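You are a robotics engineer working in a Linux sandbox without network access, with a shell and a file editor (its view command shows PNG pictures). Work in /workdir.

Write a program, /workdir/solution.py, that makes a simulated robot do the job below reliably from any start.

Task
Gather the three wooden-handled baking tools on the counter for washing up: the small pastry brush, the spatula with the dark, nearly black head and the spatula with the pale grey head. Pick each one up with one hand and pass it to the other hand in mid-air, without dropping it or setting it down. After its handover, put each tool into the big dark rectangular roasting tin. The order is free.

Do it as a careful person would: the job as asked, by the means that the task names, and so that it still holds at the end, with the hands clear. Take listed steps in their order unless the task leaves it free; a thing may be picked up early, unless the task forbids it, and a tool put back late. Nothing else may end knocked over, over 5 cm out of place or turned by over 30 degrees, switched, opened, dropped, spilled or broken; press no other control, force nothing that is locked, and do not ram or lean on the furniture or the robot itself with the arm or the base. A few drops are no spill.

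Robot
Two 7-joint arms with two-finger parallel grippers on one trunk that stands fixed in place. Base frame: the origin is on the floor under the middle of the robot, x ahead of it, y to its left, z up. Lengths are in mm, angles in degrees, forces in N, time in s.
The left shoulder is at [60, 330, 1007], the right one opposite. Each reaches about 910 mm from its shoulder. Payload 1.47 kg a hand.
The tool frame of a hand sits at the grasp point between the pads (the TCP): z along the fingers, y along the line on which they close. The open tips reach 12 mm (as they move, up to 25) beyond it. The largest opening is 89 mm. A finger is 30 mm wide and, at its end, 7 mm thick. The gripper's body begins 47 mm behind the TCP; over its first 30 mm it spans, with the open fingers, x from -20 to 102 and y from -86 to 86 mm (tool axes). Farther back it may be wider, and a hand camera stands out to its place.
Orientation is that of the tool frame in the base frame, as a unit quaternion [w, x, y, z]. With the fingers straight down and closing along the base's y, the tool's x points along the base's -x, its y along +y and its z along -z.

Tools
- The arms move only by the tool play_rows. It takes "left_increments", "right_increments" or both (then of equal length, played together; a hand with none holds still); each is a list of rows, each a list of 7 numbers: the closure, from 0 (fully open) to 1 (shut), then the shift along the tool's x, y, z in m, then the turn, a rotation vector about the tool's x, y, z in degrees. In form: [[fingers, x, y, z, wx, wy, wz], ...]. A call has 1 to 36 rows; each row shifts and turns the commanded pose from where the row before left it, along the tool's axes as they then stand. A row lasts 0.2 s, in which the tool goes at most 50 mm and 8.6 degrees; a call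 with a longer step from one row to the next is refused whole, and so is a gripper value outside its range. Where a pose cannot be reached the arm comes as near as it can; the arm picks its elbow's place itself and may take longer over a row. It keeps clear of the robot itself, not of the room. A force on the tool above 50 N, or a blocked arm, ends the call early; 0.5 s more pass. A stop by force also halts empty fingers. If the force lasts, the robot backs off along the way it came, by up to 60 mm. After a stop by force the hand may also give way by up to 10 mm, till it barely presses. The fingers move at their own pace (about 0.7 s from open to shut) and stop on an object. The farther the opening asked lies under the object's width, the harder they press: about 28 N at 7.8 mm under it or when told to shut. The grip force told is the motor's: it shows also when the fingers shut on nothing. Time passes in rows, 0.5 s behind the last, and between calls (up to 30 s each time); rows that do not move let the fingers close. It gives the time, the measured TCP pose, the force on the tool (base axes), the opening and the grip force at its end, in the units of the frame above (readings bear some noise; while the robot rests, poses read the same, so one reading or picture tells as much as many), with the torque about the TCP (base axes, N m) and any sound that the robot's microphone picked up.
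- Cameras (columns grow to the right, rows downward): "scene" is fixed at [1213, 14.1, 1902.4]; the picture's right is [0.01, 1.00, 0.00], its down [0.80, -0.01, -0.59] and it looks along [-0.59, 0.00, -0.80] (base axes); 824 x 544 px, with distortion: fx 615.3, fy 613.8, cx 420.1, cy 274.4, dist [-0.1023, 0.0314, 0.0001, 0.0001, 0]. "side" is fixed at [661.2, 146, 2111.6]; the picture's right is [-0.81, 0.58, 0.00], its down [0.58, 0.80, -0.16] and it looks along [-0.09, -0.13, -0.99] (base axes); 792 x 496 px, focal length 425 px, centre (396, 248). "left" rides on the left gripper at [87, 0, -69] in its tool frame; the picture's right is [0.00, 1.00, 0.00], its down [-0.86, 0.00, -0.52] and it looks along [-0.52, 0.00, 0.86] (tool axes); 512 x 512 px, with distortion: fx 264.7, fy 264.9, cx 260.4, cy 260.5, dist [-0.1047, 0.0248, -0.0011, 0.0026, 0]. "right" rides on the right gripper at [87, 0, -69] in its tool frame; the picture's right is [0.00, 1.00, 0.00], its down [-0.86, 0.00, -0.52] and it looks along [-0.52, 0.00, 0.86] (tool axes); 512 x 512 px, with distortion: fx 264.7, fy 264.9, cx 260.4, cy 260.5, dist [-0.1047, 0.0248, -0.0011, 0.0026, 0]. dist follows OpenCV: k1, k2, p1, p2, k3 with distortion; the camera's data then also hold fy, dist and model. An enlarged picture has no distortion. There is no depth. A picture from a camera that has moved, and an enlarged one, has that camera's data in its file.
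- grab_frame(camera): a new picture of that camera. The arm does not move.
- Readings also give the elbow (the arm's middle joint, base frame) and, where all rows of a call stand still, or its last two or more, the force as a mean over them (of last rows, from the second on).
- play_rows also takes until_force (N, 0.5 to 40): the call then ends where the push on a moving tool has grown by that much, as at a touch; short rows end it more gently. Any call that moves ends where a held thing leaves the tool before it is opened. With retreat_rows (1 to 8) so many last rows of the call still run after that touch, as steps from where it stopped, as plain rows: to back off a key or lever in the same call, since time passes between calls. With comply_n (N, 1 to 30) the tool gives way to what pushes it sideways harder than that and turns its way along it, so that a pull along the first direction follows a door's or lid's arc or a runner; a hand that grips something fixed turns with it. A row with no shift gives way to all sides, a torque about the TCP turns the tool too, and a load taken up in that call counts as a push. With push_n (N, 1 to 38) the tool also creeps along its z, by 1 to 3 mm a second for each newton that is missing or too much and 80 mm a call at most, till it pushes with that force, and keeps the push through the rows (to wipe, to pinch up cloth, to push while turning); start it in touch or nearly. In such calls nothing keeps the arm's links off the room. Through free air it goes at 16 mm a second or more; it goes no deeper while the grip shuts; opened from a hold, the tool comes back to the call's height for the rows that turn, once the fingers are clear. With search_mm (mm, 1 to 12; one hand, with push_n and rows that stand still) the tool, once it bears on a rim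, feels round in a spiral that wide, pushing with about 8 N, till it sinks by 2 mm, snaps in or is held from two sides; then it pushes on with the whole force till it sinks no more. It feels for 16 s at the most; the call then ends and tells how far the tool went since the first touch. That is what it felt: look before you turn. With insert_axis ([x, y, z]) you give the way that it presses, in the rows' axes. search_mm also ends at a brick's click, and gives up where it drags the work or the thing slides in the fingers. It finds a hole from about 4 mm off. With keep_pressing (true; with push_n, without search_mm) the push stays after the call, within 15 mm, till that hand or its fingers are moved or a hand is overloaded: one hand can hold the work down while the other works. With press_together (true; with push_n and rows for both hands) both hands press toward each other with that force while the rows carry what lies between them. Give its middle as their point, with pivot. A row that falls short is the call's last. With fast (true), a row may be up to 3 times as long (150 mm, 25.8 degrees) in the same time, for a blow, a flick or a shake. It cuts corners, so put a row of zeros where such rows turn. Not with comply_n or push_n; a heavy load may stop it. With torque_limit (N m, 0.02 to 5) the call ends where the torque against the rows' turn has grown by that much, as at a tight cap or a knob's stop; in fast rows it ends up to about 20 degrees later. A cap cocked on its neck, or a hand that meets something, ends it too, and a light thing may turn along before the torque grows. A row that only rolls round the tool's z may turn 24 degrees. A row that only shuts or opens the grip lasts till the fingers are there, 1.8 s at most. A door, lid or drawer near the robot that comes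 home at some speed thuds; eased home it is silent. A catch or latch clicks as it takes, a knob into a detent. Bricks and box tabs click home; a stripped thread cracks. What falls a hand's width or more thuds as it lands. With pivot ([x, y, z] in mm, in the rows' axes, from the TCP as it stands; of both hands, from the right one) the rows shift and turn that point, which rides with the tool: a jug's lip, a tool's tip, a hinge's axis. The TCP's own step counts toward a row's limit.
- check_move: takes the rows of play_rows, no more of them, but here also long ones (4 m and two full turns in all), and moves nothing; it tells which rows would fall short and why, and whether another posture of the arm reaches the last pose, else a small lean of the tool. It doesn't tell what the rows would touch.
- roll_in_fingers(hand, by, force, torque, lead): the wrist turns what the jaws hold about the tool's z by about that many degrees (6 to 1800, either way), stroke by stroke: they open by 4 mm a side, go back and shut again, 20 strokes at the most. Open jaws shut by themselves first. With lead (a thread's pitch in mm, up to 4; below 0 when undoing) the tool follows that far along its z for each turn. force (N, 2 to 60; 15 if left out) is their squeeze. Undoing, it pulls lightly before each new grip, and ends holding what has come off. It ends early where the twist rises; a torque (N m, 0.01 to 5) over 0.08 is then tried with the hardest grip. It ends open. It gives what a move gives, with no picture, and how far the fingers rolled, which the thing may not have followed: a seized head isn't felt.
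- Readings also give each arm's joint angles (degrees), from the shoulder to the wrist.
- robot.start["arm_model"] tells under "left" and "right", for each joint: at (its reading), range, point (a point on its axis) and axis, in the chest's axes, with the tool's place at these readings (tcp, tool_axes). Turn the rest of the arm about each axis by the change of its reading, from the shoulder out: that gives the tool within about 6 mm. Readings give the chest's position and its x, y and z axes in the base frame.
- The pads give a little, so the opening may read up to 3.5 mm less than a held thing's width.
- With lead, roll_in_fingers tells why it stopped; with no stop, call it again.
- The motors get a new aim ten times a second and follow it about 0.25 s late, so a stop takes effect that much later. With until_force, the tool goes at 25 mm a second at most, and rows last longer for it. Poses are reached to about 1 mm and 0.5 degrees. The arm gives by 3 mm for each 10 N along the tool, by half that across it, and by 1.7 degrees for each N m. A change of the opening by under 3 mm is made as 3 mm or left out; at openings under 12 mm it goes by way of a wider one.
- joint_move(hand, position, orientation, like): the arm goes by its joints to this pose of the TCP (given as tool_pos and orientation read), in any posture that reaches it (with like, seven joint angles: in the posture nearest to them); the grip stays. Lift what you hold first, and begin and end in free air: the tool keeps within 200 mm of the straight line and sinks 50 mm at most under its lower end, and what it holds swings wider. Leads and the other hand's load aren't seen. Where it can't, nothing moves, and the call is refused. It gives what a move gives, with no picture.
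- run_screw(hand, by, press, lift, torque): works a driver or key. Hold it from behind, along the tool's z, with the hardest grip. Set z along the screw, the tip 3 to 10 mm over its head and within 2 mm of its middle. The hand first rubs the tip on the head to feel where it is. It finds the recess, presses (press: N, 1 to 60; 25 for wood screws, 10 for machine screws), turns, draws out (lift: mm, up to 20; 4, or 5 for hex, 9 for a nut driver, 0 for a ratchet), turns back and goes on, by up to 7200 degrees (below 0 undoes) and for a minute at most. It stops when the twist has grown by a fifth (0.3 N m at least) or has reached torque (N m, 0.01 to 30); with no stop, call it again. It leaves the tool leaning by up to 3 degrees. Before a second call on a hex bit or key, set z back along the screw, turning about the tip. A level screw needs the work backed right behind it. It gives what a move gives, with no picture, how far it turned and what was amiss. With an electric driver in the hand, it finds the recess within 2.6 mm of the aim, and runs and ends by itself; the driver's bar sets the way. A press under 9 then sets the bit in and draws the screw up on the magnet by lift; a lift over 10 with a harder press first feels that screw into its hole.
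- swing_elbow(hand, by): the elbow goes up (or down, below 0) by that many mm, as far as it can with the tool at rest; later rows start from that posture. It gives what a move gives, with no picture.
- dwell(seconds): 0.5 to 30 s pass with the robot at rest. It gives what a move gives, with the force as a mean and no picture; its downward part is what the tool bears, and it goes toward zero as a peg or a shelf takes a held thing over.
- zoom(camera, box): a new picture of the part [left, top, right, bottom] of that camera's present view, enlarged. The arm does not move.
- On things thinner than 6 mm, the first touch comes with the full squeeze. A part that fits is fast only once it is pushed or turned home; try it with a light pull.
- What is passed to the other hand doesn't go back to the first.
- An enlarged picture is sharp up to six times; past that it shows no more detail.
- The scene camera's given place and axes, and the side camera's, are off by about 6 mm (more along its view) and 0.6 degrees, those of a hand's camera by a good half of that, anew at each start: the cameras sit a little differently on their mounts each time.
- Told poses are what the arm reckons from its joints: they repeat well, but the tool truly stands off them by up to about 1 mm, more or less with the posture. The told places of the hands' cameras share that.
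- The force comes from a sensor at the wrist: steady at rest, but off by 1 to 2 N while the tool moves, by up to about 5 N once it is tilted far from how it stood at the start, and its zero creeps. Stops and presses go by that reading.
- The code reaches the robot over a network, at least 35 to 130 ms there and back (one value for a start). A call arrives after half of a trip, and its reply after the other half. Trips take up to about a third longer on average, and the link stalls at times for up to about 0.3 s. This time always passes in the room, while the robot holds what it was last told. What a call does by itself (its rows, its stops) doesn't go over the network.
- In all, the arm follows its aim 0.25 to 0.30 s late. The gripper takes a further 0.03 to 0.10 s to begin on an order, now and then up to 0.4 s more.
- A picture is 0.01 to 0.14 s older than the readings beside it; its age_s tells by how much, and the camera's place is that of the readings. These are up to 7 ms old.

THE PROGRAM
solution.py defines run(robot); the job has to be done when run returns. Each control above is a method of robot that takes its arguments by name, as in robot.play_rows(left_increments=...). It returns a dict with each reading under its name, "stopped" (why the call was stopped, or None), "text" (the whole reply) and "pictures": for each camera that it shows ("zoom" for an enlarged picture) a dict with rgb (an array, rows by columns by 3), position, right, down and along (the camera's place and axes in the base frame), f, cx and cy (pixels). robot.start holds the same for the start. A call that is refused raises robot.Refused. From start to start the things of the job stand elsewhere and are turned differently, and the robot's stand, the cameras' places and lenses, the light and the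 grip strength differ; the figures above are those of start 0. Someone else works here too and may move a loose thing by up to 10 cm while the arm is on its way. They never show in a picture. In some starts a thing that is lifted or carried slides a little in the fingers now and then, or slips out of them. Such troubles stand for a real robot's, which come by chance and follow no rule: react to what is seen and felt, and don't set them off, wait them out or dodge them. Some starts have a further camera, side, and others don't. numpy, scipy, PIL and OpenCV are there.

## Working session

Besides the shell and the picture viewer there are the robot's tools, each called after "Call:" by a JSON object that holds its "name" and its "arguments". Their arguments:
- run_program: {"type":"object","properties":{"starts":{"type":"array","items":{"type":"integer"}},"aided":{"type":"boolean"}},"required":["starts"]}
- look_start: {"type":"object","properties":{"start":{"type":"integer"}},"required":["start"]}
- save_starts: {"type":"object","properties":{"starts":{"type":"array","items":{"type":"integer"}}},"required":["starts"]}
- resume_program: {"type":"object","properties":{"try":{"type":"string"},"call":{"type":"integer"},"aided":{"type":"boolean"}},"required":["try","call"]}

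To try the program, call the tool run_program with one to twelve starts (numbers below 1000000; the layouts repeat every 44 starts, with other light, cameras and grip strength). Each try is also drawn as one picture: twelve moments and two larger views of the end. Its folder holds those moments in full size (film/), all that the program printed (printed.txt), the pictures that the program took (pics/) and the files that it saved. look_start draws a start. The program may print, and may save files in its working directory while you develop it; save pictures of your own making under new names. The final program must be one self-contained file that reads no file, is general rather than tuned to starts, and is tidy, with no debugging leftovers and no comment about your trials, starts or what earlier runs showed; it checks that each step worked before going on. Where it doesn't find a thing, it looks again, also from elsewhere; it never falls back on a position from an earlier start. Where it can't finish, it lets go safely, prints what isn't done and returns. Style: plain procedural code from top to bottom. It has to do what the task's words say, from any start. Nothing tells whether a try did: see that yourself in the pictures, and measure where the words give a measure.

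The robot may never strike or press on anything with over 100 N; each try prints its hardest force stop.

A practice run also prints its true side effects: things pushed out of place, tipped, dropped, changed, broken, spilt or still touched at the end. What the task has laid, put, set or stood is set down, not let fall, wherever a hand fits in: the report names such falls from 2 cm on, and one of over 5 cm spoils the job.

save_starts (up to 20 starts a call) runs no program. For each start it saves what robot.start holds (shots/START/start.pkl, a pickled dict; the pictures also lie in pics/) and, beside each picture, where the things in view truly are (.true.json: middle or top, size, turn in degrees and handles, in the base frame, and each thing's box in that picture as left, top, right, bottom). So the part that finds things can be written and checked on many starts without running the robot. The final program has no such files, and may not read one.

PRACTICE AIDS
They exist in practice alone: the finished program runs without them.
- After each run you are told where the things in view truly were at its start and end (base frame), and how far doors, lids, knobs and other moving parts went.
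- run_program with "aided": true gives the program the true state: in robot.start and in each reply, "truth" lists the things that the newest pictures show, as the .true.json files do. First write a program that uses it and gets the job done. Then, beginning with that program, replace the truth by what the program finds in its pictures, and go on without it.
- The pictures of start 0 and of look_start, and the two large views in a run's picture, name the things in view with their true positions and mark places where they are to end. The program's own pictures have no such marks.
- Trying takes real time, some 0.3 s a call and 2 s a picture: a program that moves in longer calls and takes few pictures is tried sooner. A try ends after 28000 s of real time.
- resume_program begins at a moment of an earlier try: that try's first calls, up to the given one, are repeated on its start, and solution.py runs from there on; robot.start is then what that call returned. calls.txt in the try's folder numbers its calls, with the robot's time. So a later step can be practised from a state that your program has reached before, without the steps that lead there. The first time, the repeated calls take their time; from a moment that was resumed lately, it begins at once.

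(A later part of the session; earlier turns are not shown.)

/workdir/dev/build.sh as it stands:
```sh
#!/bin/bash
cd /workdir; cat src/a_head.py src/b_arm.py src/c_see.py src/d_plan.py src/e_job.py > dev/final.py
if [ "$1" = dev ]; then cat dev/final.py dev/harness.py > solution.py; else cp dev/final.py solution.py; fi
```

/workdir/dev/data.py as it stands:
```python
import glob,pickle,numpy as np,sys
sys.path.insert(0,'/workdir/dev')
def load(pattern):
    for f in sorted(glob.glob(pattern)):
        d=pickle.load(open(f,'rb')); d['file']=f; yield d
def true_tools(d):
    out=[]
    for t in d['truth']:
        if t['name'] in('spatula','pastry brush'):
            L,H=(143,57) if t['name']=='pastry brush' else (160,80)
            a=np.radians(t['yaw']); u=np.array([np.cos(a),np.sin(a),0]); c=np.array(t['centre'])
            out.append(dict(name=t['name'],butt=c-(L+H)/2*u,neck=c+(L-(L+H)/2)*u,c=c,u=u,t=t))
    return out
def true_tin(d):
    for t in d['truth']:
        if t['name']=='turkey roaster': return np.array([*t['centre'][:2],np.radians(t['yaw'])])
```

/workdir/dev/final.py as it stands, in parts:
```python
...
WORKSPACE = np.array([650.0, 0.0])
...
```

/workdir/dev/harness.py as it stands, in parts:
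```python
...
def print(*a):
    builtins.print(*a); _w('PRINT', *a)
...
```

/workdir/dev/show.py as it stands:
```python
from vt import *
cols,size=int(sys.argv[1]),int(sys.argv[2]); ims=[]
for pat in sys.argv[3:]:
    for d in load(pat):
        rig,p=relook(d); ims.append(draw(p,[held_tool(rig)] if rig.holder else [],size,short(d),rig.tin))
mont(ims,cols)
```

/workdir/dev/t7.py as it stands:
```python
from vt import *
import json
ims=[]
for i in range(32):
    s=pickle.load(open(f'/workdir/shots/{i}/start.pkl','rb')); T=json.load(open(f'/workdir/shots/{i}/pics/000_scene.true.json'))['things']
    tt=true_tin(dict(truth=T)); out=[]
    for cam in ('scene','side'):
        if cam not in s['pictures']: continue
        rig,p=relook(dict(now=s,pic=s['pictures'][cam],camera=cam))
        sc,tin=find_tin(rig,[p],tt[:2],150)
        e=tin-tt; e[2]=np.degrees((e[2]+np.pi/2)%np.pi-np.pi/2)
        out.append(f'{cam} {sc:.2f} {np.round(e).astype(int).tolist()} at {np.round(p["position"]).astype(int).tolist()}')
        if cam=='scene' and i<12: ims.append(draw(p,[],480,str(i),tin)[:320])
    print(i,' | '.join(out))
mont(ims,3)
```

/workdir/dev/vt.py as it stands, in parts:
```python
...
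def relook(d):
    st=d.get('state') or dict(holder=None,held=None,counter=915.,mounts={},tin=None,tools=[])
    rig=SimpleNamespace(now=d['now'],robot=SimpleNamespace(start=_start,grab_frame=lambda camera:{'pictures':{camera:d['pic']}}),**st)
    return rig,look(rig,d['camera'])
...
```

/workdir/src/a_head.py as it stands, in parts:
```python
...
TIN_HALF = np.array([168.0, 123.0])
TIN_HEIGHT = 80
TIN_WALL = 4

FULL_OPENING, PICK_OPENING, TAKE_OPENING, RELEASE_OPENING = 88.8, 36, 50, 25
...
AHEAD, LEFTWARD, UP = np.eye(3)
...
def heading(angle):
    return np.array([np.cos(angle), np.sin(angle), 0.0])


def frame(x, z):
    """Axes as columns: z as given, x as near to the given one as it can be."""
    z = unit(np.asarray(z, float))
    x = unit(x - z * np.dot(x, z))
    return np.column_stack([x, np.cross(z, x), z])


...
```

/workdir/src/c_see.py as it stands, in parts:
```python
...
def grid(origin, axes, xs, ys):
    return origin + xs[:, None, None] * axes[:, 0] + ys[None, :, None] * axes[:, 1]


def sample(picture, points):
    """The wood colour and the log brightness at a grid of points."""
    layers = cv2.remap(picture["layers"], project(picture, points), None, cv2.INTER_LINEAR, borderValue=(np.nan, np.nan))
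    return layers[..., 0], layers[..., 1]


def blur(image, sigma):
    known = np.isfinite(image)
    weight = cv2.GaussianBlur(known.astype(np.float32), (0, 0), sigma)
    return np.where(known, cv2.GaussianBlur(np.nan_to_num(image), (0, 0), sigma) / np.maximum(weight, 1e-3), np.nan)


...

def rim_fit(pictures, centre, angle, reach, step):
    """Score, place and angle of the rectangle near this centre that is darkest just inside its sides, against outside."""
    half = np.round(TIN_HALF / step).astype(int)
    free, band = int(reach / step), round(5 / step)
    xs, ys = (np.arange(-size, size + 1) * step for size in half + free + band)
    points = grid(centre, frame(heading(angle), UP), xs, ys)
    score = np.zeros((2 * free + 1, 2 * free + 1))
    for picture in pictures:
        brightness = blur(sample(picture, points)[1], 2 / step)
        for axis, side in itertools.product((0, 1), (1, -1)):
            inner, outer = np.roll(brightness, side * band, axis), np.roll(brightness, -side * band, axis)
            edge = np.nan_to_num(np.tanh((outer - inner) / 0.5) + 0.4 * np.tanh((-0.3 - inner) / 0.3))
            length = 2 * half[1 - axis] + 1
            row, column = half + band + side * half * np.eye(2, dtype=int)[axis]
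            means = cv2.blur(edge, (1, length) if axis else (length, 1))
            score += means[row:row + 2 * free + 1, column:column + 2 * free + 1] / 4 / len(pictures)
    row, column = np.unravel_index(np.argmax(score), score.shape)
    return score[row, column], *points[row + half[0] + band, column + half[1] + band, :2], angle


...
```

View /workdir/viz/a.png

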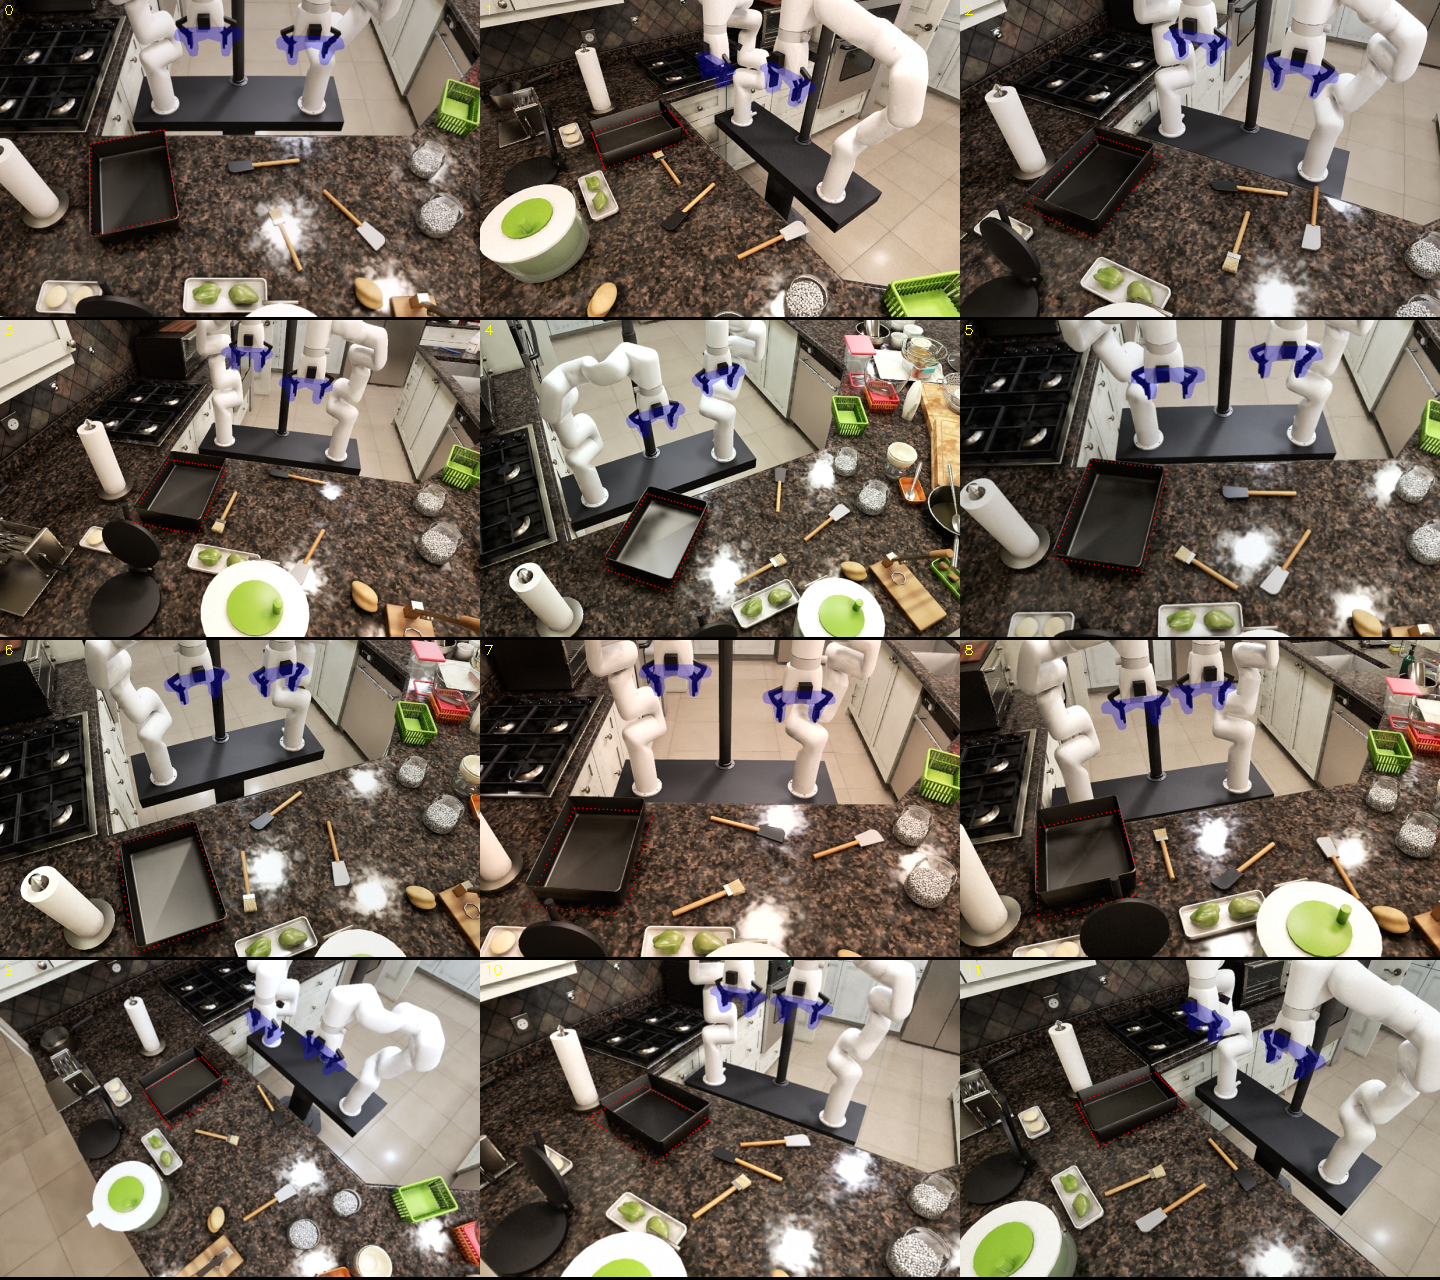

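```bash
cd /workdir && python3 - <<'EOF'
p='src/c_see.py'; s=open(p).read()
i=s.index('def rim_fit')
s=s[:i]+'''def outline_fit(pictures, centre, angle, reach, step):
    """Score, place and angle of the tin's dark outline near this centre: its rim, or its foot where the outer wall shows."""
    axes = frame(heading(angle), UP)
    free, band = int(reach / step), round(5 / step)
    shifts = np.arange(-free, free + 1) * step
    score = np.zeros((len(shifts), len(shifts)))
    for picture, foot in itertools.product(pictures, (False, True)):
        half = np.round((TIN_HALF - foot * TIN_TAPER) / step).astype(int)
        xs, ys = (np.arange(-size, size + 1) * step for size in half + free + band)
        brightness = blur(sample(picture, grid(centre - foot * TIN_HEIGHT * UP, axes, xs, ys))[1], 2 / step)
        camera = (picture["position"] - centre) @ axes
        for axis, side in itertools.product((0, 1), (1, -1)):
            wall_shows = side * (camera[axis] - shifts) - TIN_HALF[axis] > camera[2] * TIN_TAPER / TIN_HEIGHT
            if foot not in wall_shows:
                continue
            inner, outer = np.roll(brightness, side * band, axis), np.roll(brightness, -side * band, axis)
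            edge = np.nan_to_num(np.tanh((outer - inner) / 0.5) + 0.4 * np.tanh((-0.3 - inner) / 0.3))
            length = 2 * half[1 - axis] + 1
            row, column = half + band + side * half * np.eye(2, dtype=int)[axis]
            means = cv2.blur(edge, (1, length) if axis else (length, 1))[row:row + len(shifts), column:column + len(shifts)]
            score += means * np.expand_dims(wall_shows == foot, 1 - axis) / 4 / len(pictures)
    best = np.unravel_index(np.argmax(score), score.shape)
    return score[best], *(centre + axes[:, :2] @ shifts[list(best)])[:2], angle


def find_tin(rig, pictures, around, reach, angles=np.arange(0, 180, 3)):
    """The score of the best fit of the tin within reach of this place, and the tin as [x, y, angle]."""
    height = rig.counter + TIN_HEIGHT
    _, x, y, angle = max(outline_fit(pictures, np.r_[around, height], angle, reach, 4) for angle in np.radians(angles))
    angles = angle + np.radians(np.arange(-3, 3.1, 0.5))
    score, *tin = max(outline_fit(pictures, np.r_[x, y, height], angle, 12, 1) for angle in angles)
    return score, np.array(tin)


def tin_score(rig, pictures):
    """How well the pictures show the tin where it is thought to be."""
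    return outline_fit(pictures, np.r_[rig.tin[:2], rig.counter + TIN_HEIGHT], rig.tin[2], 5, 1)[0]
'''
open(p,'w').write(s)
p='src/a_head.py'; s=open(p).read()
s=s.replace("TIN_HEIGHT = 80\n","TIN_HEIGHT = 80\nTIN_TAPER = 7\n")
open(p,'w').write(s)
EOF
dev/build.sh dev; time python3 dev/t7.py
```

```text
0 scene 1.12 [-9, -9, 0] at [1213, 14, 1902] | side 1.18 [-6, -8, 0] at [661, 146, 2112]
1 scene 0.73 [-17, -123, -1] at [888, 732, 1653] | side 0.96 [-3, 0, 0] at [617, 196, 2041]
2 scene 0.93 [-2, 0, -1] at [1107, 304, 1708] | side 0.95 [-2, 4, 0] at [721, -246, 1972]
3 scene 0.89 [-7, 18, -1] at [1402, 101, 1707] | side 1.20 [-9, 3, 0] at [523, -147, 2101]
4 scene 0.99 [11, -1, 0] at [1344, -280, 2138] | side 1.06 [13, 4, 0] at [747, 251, 2096]
5 scene 0.90 [21, 1, 0] at [1096, -136, 1891] | side 1.19 [-7, 0, -1] at [542, -297, 2076]
6 scene 0.88 [18, -9, 0] at [1151, -317, 1868] | side 1.02 [-6, 13, 0] at [612, 86, 2041]
7 scene 0.90 [19, 6, -1] at [1236, 4, 1775] | side 1.00 [-5, -9, 0] at [586, -57, 2108]
8 scene 1.16 [-12, 6, 0] at [1342, -187, 1733] | side 0.94 [0, -31, 0] at [693, 150, 2107]
9 scene 0.90 [2, -9, -1] at [973, 491, 1962] | side 0.84 [-11, 3, 0] at [419, -33, 2132]
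10 scene 0.86 [-9, -10, 0] at [1185, 381, 1620] | side 0.92 [9, 4, 0] at [874, -65, 1972]
11 scene 0.74 [-41, -115, 88] at [870, 443, 1697] | side 0.70 [4, -14, 1] at [855, -124, 1951]
12 scene 0.89 [0, 10, -1] at [994, 415, 1748] | side 1.03 [2, 8, 0] at [575, 95, 2047]
13 scene 0.85 [12, -5, 1] at [1048, -424, 1804] | side 1.07 [3, 6, 0] at [559, 137, 2033]
14 scene 0.96 [15, 15, 0] at [1184, 218, 1853] | side 1.12 [5, -3, 0] at [427, 158, 2085]
15 scene 0.93 [-14, 48, -90] at [1031, 457, 1841] | side 0.70 [52, 43, 88] at [699, -411, 2061]
16 scene 0.72 [-6, 6, 0] at [1025, 809, 1621] | side 1.07 [-15, 6, 0] at [488, -82, 2146]
17 scene 0.77 [-1, 77, -1] at [799, 583, 1687] | side 1.07 [10, -4, 0] at [661, 68, 1994]
18 scene 0.87 [-12, 1, 1] at [880, 647, 1786] | side 1.15 [1, -8, 0] at [759, 54, 2051]
19 scene 0.73 [20, -10, 1] at [1005, -577, 1834] | side 0.99 [1, -12, 0] at [719, 1, 2098]
20 scene 0.93 [7, 13, 0] at [688, 655, 1930] | side 0.92 [12, 9, 0] at [929, -12, 2074]
21 scene 1.00 [3, -13, 0] at [1045, 631, 1743] | side 0.86 [-11, 10, 0] at [670, 164, 2069]
22 scene 1.00 [2, -10, -2] at [951, 571, 1775] | side 1.05 [-3, 9, 0] at [599, -72, 2076]
23 scene 0.84 [-7, -26, 0] at [1201, 433, 1679] | side 0.80 [-11, 8, 0] at [772, -264, 2040]
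24 scene 0.77 [-57, -9, -90] at [671, 739, 1745] | side 1.02 [2, 1, 0] at [444, -60, 2110]
25 scene 0.72 [14, 7, 0] at [1137, 545, 1680] | side 0.75 [13, 1, 0] at [840, -134, 2085]
26 scene 1.09 [2, -9, 1] at [1274, -213, 1696] | side 1.03 [-1, 6, 0] at [614, -380, 2025]
27 scene 0.84 [-13, 41, 88] at [926, -474, 1959] | side 1.01 [-3, -2, 1] at [460, -111, 2140]
28 scene 0.96 [-3, -14, 0] at [635, -635, 1784] | side 0.95 [9, -21, 1] at [702, -14, 1965]
29 scene 0.72 [-17, -3, 1] at [1186, 432, 1727] | side 0.72 [-9, -6, 0] at [712, -267, 2052]
30 scene 0.89 [17, -16, 0] at [941, 718, 1583] | side 0.96 [-2, -5, 0] at [717, -130, 2077]
31 scene 0.85 [-3, -88, 0] at [748, 602, 1744] | side 0.86 [-3, 20, -1] at [776, -156, 2042]
real	0m19.824s
user	0m19.863s
sys	0m0.530s
```

View /workdir/viz/a.png

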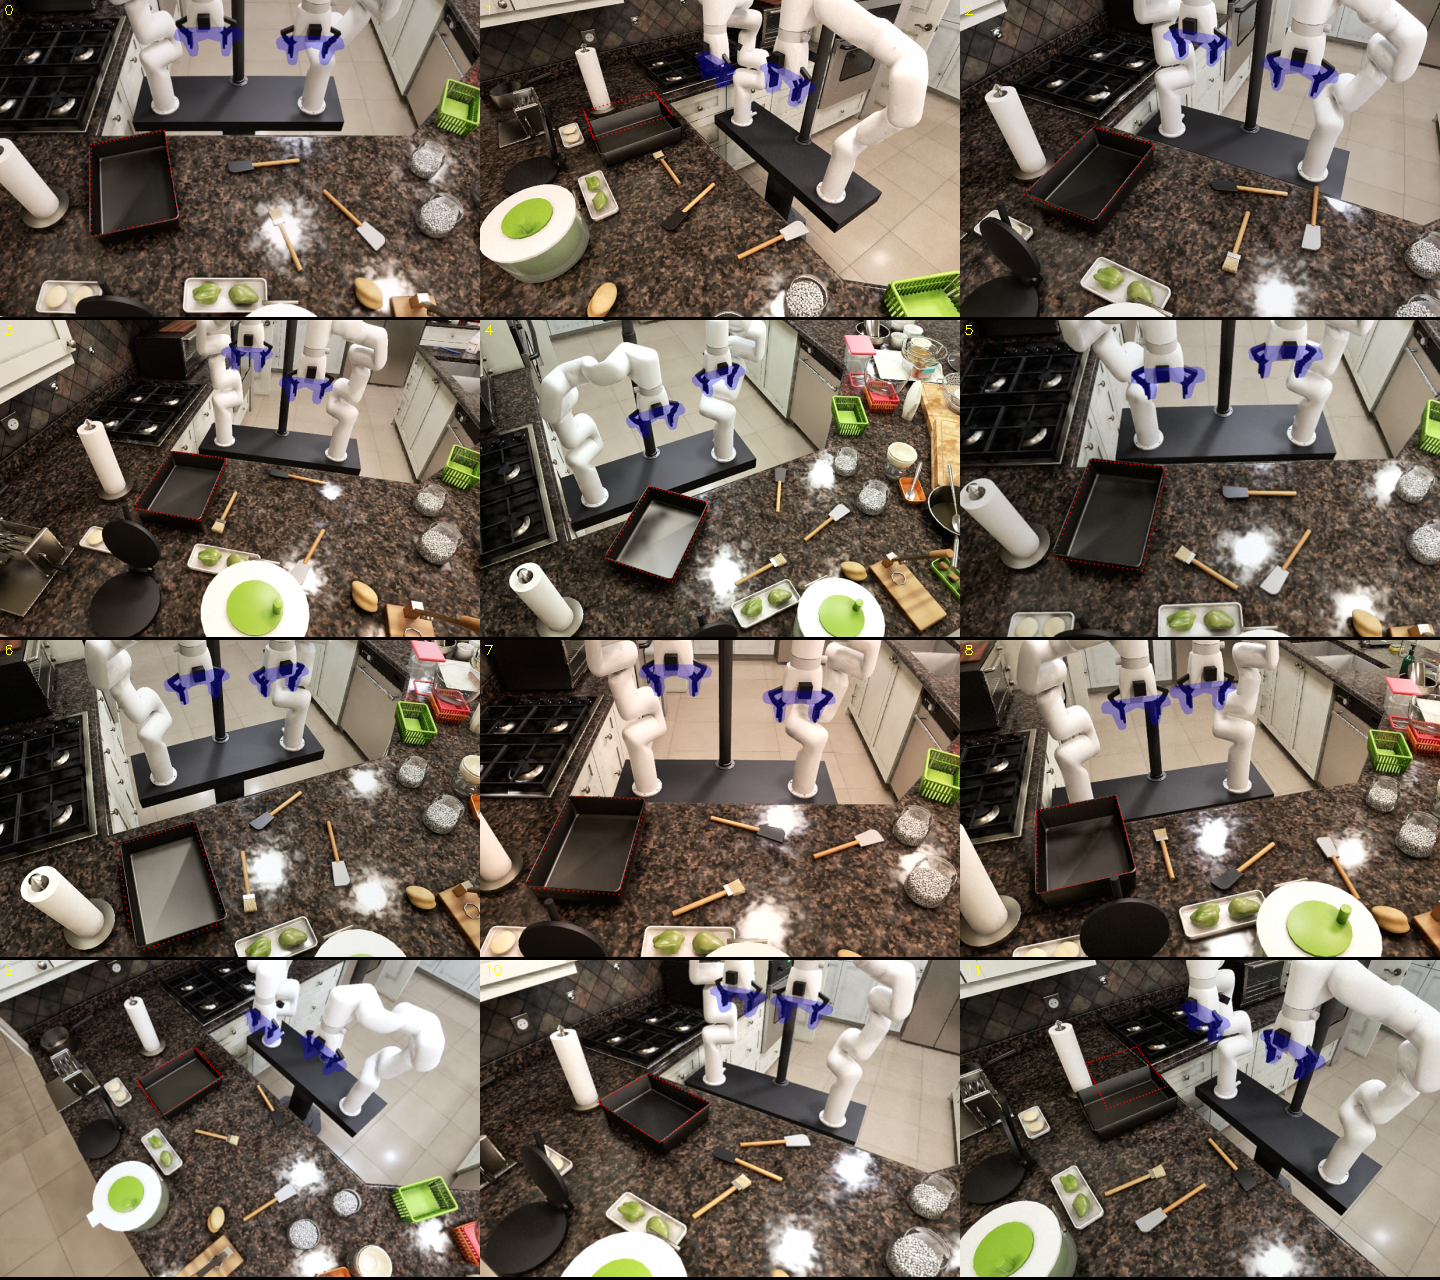

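```bash
cd /workdir && cat > dev/t8.py <<'EOF'
from vt import *
def err(tin,tt):
    e=tin-tt; e[2]=np.degrees((e[2]+np.pi/2)%np.pi-np.pi/2); return np.round(e).astype(int).tolist()
for run in sorted(glob.glob(sys.argv[1])):
    D=list(load(run+'/data/0[0-2]*.pkl')); st=D[6]['state']; tt=true_tin(D[6])
    P=[]
    for d in D[:6]:
        d['state']=dict(st,holder=None); rig,p=relook(d); P.append(p)
    t0=time.time(); sc,tin=find_tin(rig,P,WORKSPACE,560); dt=time.time()-t0
    wrong=find_tin(rig,P,WORKSPACE,560,np.degrees(tt[2])+np.arange(30,150,3))[0]
    out=[f'survey {sc:.2f} {err(tin,tt)} wrong {wrong:.2f} ({dt:.1f}s)']
    for d in D[6:]:
        if d['tag']=='lookovertin' and (d['state']['holder'] or d is D[6]):
            rig,p=relook(d); sc,tin=find_tin(rig,[p],tt[:2]+[40,-30],150,np.degrees(tt[2])+1.5+np.arange(-30,31,3))
            wrong=find_tin(rig,[p],tt[:2],150,np.degrees(tt[2])+np.arange(30,150,3))[0]
            out.append(f'{sc:.2f}/{wrong:.2f} {err(tin,tt)}')
        if len(out)>4: break
    print(run[-2:],' | '.join(out))
EOF
python3 dev/t8.py 'runs/01[01]_start*'
```

```text
t0 survey 0.44 [-1, 3, 0] wrong 0.26 (9.0s) | 1.12/0.52 [0, 2, 0] | 0.87/0.52 [-2, 3, 0] | 0.71/0.44 [-2, 2, 0] | 0.68/0.42 [-2, 2, 0]
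t1 survey 0.54 [0, 2, 0] wrong 0.28 (8.8s) | 1.18/0.53 [0, 2, 0] | 0.71/0.57 [-2, 1, 0] | 0.68/0.59 [-3, 2, 1] | 0.68/0.57 [-2, 2, 0]
46 survey 0.55 [-2, 2, 0] wrong 0.31 (6.7s) | 1.19/0.47 [-2, 2, 0] | 0.72/0.40 [-6, 2, 0] | 0.72/0.39 [-5, 2, 0] | 0.70/0.39 [-5, 2, 0]
47 survey 0.47 [-2, 1, 0] wrong 0.26 (6.8s) | 1.19/0.54 [-2, 2, 0] | 0.65/0.39 [-10, 3, 0] | 0.68/0.40 [-9, 3, 0] | 0.69/0.40 [-4, 3, 0]
48 survey 0.71 [-1, 2, 0] wrong 0.29 (6.3s) | 1.29/0.51 [2, 2, 1] | 1.02/0.53 [0, 2, 1] | 0.83/0.38 [1, 1, 1] | 0.83/0.39 [0, 1, 1]
49 survey 0.45 [1, 3, 0] wrong 0.28 (6.6s) | 1.20/0.48 [0, 4, 0] | 0.87/0.52 [-1, 2, 0] | 0.87/0.54 [-1, 2, 0] | 0.71/0.43 [-1, 2, 0]
50 survey 0.44 [0, 1, 0] wrong 0.25 (6.8s) | 1.19/0.51 [0, 3, -1] | 0.53/0.35 [27, 2, -1] | 0.68/0.39 [-4, 3, 0] | 0.68/0.39 [-4, 3, 0]
51 survey 0.47 [2, 1, 0] wrong 0.30 (6.4s) | 1.17/0.51 [1, 2, 0] | 0.87/0.58 [-2, 1, 0] | 0.73/0.48 [-1, 1, 0] | 0.71/0.48 [-2, 1, 0]
52 survey 0.43 [0, 1, 0] wrong 0.25 (6.1s) | 1.11/0.60 [0, 2, 0] | 0.83/0.57 [-4, 2, 0] | 0.70/0.49 [-4, 2, 0] | 0.68/0.47 [-5, 2, 0]
53 survey 0.36 [-3, 3, 0] wrong 0.20 (6.1s) | 1.21/0.50 [-1, 2, 0] | 0.89/0.48 [-4, 3, 0] | 0.73/0.37 [-4, 2, -1] | 0.71/0.37 [-4, 2, -1]
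54 survey 0.60 [0, 2, 1] wrong 0.31 (6.0s) | 0.99/0.48 [-1, 2, 0] | 1.03/0.52 [-1, 2, 0] | 0.92/0.38 [0, 2, 0] | 0.92/0.38 [-1, 2, 0]
55 survey 0.48 [0, 3, 0] wrong 0.32 (6.2s) | 1.17/0.51 [-1, 3, 0] | 0.70/0.49 [1, 3, 1] | 0.70/0.49 [1, 3, 1] | 0.68/0.49 [0, 3, 1]
```

```bash
cd /workdir && cat > dev/drift.py <<'EOF'
import sys,glob,re,numpy as np
for run in sorted(glob.glob(sys.argv[1])):
    last=None; out=[]; err=[]
    for line in open(run+'/log.txt'):
        m=re.search(r'\| ([lr]) inhand (\[.*?\]) think (\[.*?\]) z',line)
        if not m:
            if 'PIC' not in line and '   =' not in line: last=None
            continue
        h,a,b=m.group(1),np.array(eval(m.group(2))),np.array(eval(m.group(3)))
        if last and last[0]==h and np.linalg.norm(a-last[1])>3.5: out.append(f"{line.split()[0]} {line.split()[3].split('>')[-2:]} {h} {last[1].tolist()}->{a.tolist()}")
        if h=='r' and (not last or last[0]!='r'): err.append((a-b).tolist())
        last=(h,a)
    print(run[-7:],'err at take',err,*['\n    '+o for o in out])
EOF
python3 dev/drift.py 'runs/01[01]_start*'; grep -B3 "measure_held False" runs/01[01]*/log.txt | grep PIC
```

```text
_start0 err at take [[-1, -1, 0], [3, -2, 0], [5, -1, -3]]
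_start1 err at take [[2, 0, 0], [6, 0, -2], [0, 1, 0]]
start46 err at take [[-3, 0, 0], [5, -1, -2], [4, -1, -2]]
start47 err at take [[-8, -1, 0], [4, -1, -1], [4, -1, 0], [4, 0, 0], [4, -1, -1], [4, -1, -1], [4, -1, -1], [4, 0, -1]]
start48 err at take [[8, 0, -1], [-1, 2, 1], [0, 1, -2]]
start49 err at take [[-1, 0, -2], [2, -1, -1], [3, 0, -2]]
start50 err at take [[-3, -1, 1], [2, -1, 1], [3, -1, -2]]
start51 err at take [[-2, 0, -1], [-2, 1, -1], [-2, 1, -1]]
start52 err at take [[11, 0, -1], [3, 0, 1], [-2, 0, -1]]
start53 err at take [[-1, 0, -1], [0, 0, 4], [-1, 1, -1]]
start54 err at take [[3, 0, 1], [4, -1, 1], [-1, 1, -1]]
start55 err at take [[-25, 0, -2], [-27, 0, 2], [3, 0, -1]] 
    142 ['feel_toward', 'slide'] r [57, 0, 11]->[5, -39, 35] 
    143 ['feel_toward', 'slide'] r [5, -39, 35]->[4, -38, 23]
runs/011_start54/log.txt-39 PIC 10 right measureheld counter 915.2 tin [618.0, -235.0, 83.0]
runs/011_start54/log.txt-41 PIC 11 right measureheld counter 915.2 tin [618.0, -235.0, 83.0]
runs/011_start55/log.txt-35 PIC 10 right measureheld counter 915.3 tin [584.0, -360.0, 173.0]
runs/011_start55/log.txt-80 PIC 17 right measureheld counter 915.7 tin [583.0, -360.0, 173.0]
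```

```bash
cd /workdir && python3 dev/show.py 4 400 'runs/011_start54/data/01[01]*' 'runs/011_start55/data/01[0178]*' 'runs/011_start52/data/010*' 'runs/011_start48/data/010*' 'runs/011_start47/data/010*' 'runs/011_start47/data/017*' 'runs/011_start46/data/013*' 'runs/011_start50/data/010*'; grep -B1 -A1 "= measure_held" runs/011_start55/log.txt | cut -c1-220; sed -n 24,36p runs/011_start55/log.txt | cut -c1-220
```

```text
35 PIC 10 right measureheld counter 915.3 tin [584.0, -360.0, 173.0]
   = measure_held False [111.0, -0.0, 53.0] [-29.0, -0.0, 15.0]
36 75.8 r hand_over>present>travel [570, -67, 1232] F [0.4, -0.2, -0.1] w 14.0 88.8 q [14, 18, 1, 56, 29, 96, 20]   | l inhand [17, 0, 26] think [14, 0, 27] z [1096.0, 1135.0]
37 PIC 11 right measureheld counter 915.3 tin [584.0, -360.0, 173.0]
   = measure_held True [137.0, 0.0, 60.0] [-1.0, 0.0, 18.0]
38 78.0 r hand_over>travel [579, -98, 1116] F [0.4, -0.3, -0.1] w 14.0 88.8 q [-1, 13, 0, 110, 90, 90, -34]   | l inhand [16, 0, 27] think [41, 0, 31] z [1096.0, 1135.0]
--
80 PIC 17 right measureheld counter 915.7 tin [583.0, -360.0, 173.0]
   = measure_held False [131.0, 0.0, 18.0] [-31.0, 0.0, 19.0]
81 149.1 r hand_over>present>travel [570, -67, 1233] F [0.3, -0.1, -0.1] w 13.2 88.8 q [14, 19, 1, 56, 28, 96, 21]   | l inhand [12, -1, 19] think [11, 0, 19] z [1088.0, 1142.0]
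82 PIC 18 right measureheld counter 915.7 tin [583.0, -360.0, 173.0]
   = measure_held True [159.0, -0.0, 19.0] [-3.0, 0.0, 21.0]
83 151.2 r hand_over>travel [576, -102, 1116] F [0.4, -0.3, -0.3] w 13.2 88.8 q [-3, 15, 0, 108, 88, 92, -33]   | l inhand [12, -1, 18] think [39, 0, 20] z [1088.0, 1142.0]
--
125 PIC 24 right measureheld counter 915.7 tin [584.0, -361.0, 173.0]
   = measure_held True [-122.0, 0.0, 17.0] [40.0, 0.0, 17.0]
126 222.2 r hand_over>travel [554, -100, 1115] F [0.5, 0.0, 0.0] w 13.6 88.8 q [-5, 11, 3, 113, 88, 92, -34]   | l inhand [1, 1, 18] think [-2, 0, 17] z [1089.0, 1142.0]
20 PIC 8 left lookfor counter 915.3 tin [584.0, -360.0, 173.0]
   = identify 2 bars; brush [769, -49, 922] 168 sc 4.4 cov 1.00 pale 0.8 | None | spatula [656, 105, 922] -3 sc 1.3 cov 0.46 pale 1.0
21 49.6 l take_up>pick_up>hover_over>set_opening [673, -15, 1069] F [0.5, -0.2, 0.1] w 35.6 88.8 q [30, 40, 1, 48, -3, 77, 19]   
22 50.5 l take_up>pick_up>hover_over>travel [673, -17, 1069] F [0.8, 0.0, -0.1] w 35.6 88.8 q [30, 40, 1, 48, -4, 77, 20]   
23 54.8 l take_up>pick_up>hover_over>feel_toward>slide [709, -35, 986] F [0.8, 0.1, 0.0] w 35.6 88.8 q [30, 51, 1, 42, -4, 72, 19]   
24 PIC 9 left stillinplace counter 915.3 tin [584.0, -360.0, 173.0]
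   = still_in_place True
25 56.8 l take_up>pick_up>feel_toward>slide [719, -38, 956] F [0.3, -0.4, 0.5] w 35.6 88.8 q [30, 55, 1, 42, -4, 69, 19]   
26 59.5 l take_up>pick_up>feel_toward>slide [721, -38, 944] F [0.4, 0.0, 0.8] w 35.6 88.8 q [30, 55, 1, 42, -4, 68, 19] stopped in row 11 (left hand): the force on the tool changed by as much as was asked; the   
27 60.8 l take_up>pick_up>feel_toward>slide [721, -38, 944] F [0.8, 0.1, 0.5] w 35.6 88.8 q [30, 55, 1, 42, -4, 68, 19] stopped in row 3 (left hand): the force on the tool changed by as much as was asked; the c  
28 62.0 l take_up>pick_up>set_opening [721, -38, 945] F [0.8, -0.1, 1.0] w 14.0 88.8 q [30, 55, 1, 42, -4, 68, 19]   
29 63.4 l take_up>pick_up>slide [710, -34, 985] F [0.8, -0.4, -0.9] w 14.0 88.8 q [30, 52, 1, 42, -4, 72, 19]   | l inhand [16, -1, 27] think [14, 0, 27] z [954.0, 972.0]
30 65.2 l take_up>pick_up>back_off>slide [664, -14, 1082] F [0.8, -0.1, -0.5] w 14.0 88.8 q [30, 38, 1, 50, -4, 78, 20]   | l inhand [16, 0, 28] think [14, 0, 27] z [1052.0, 1069.0]
```

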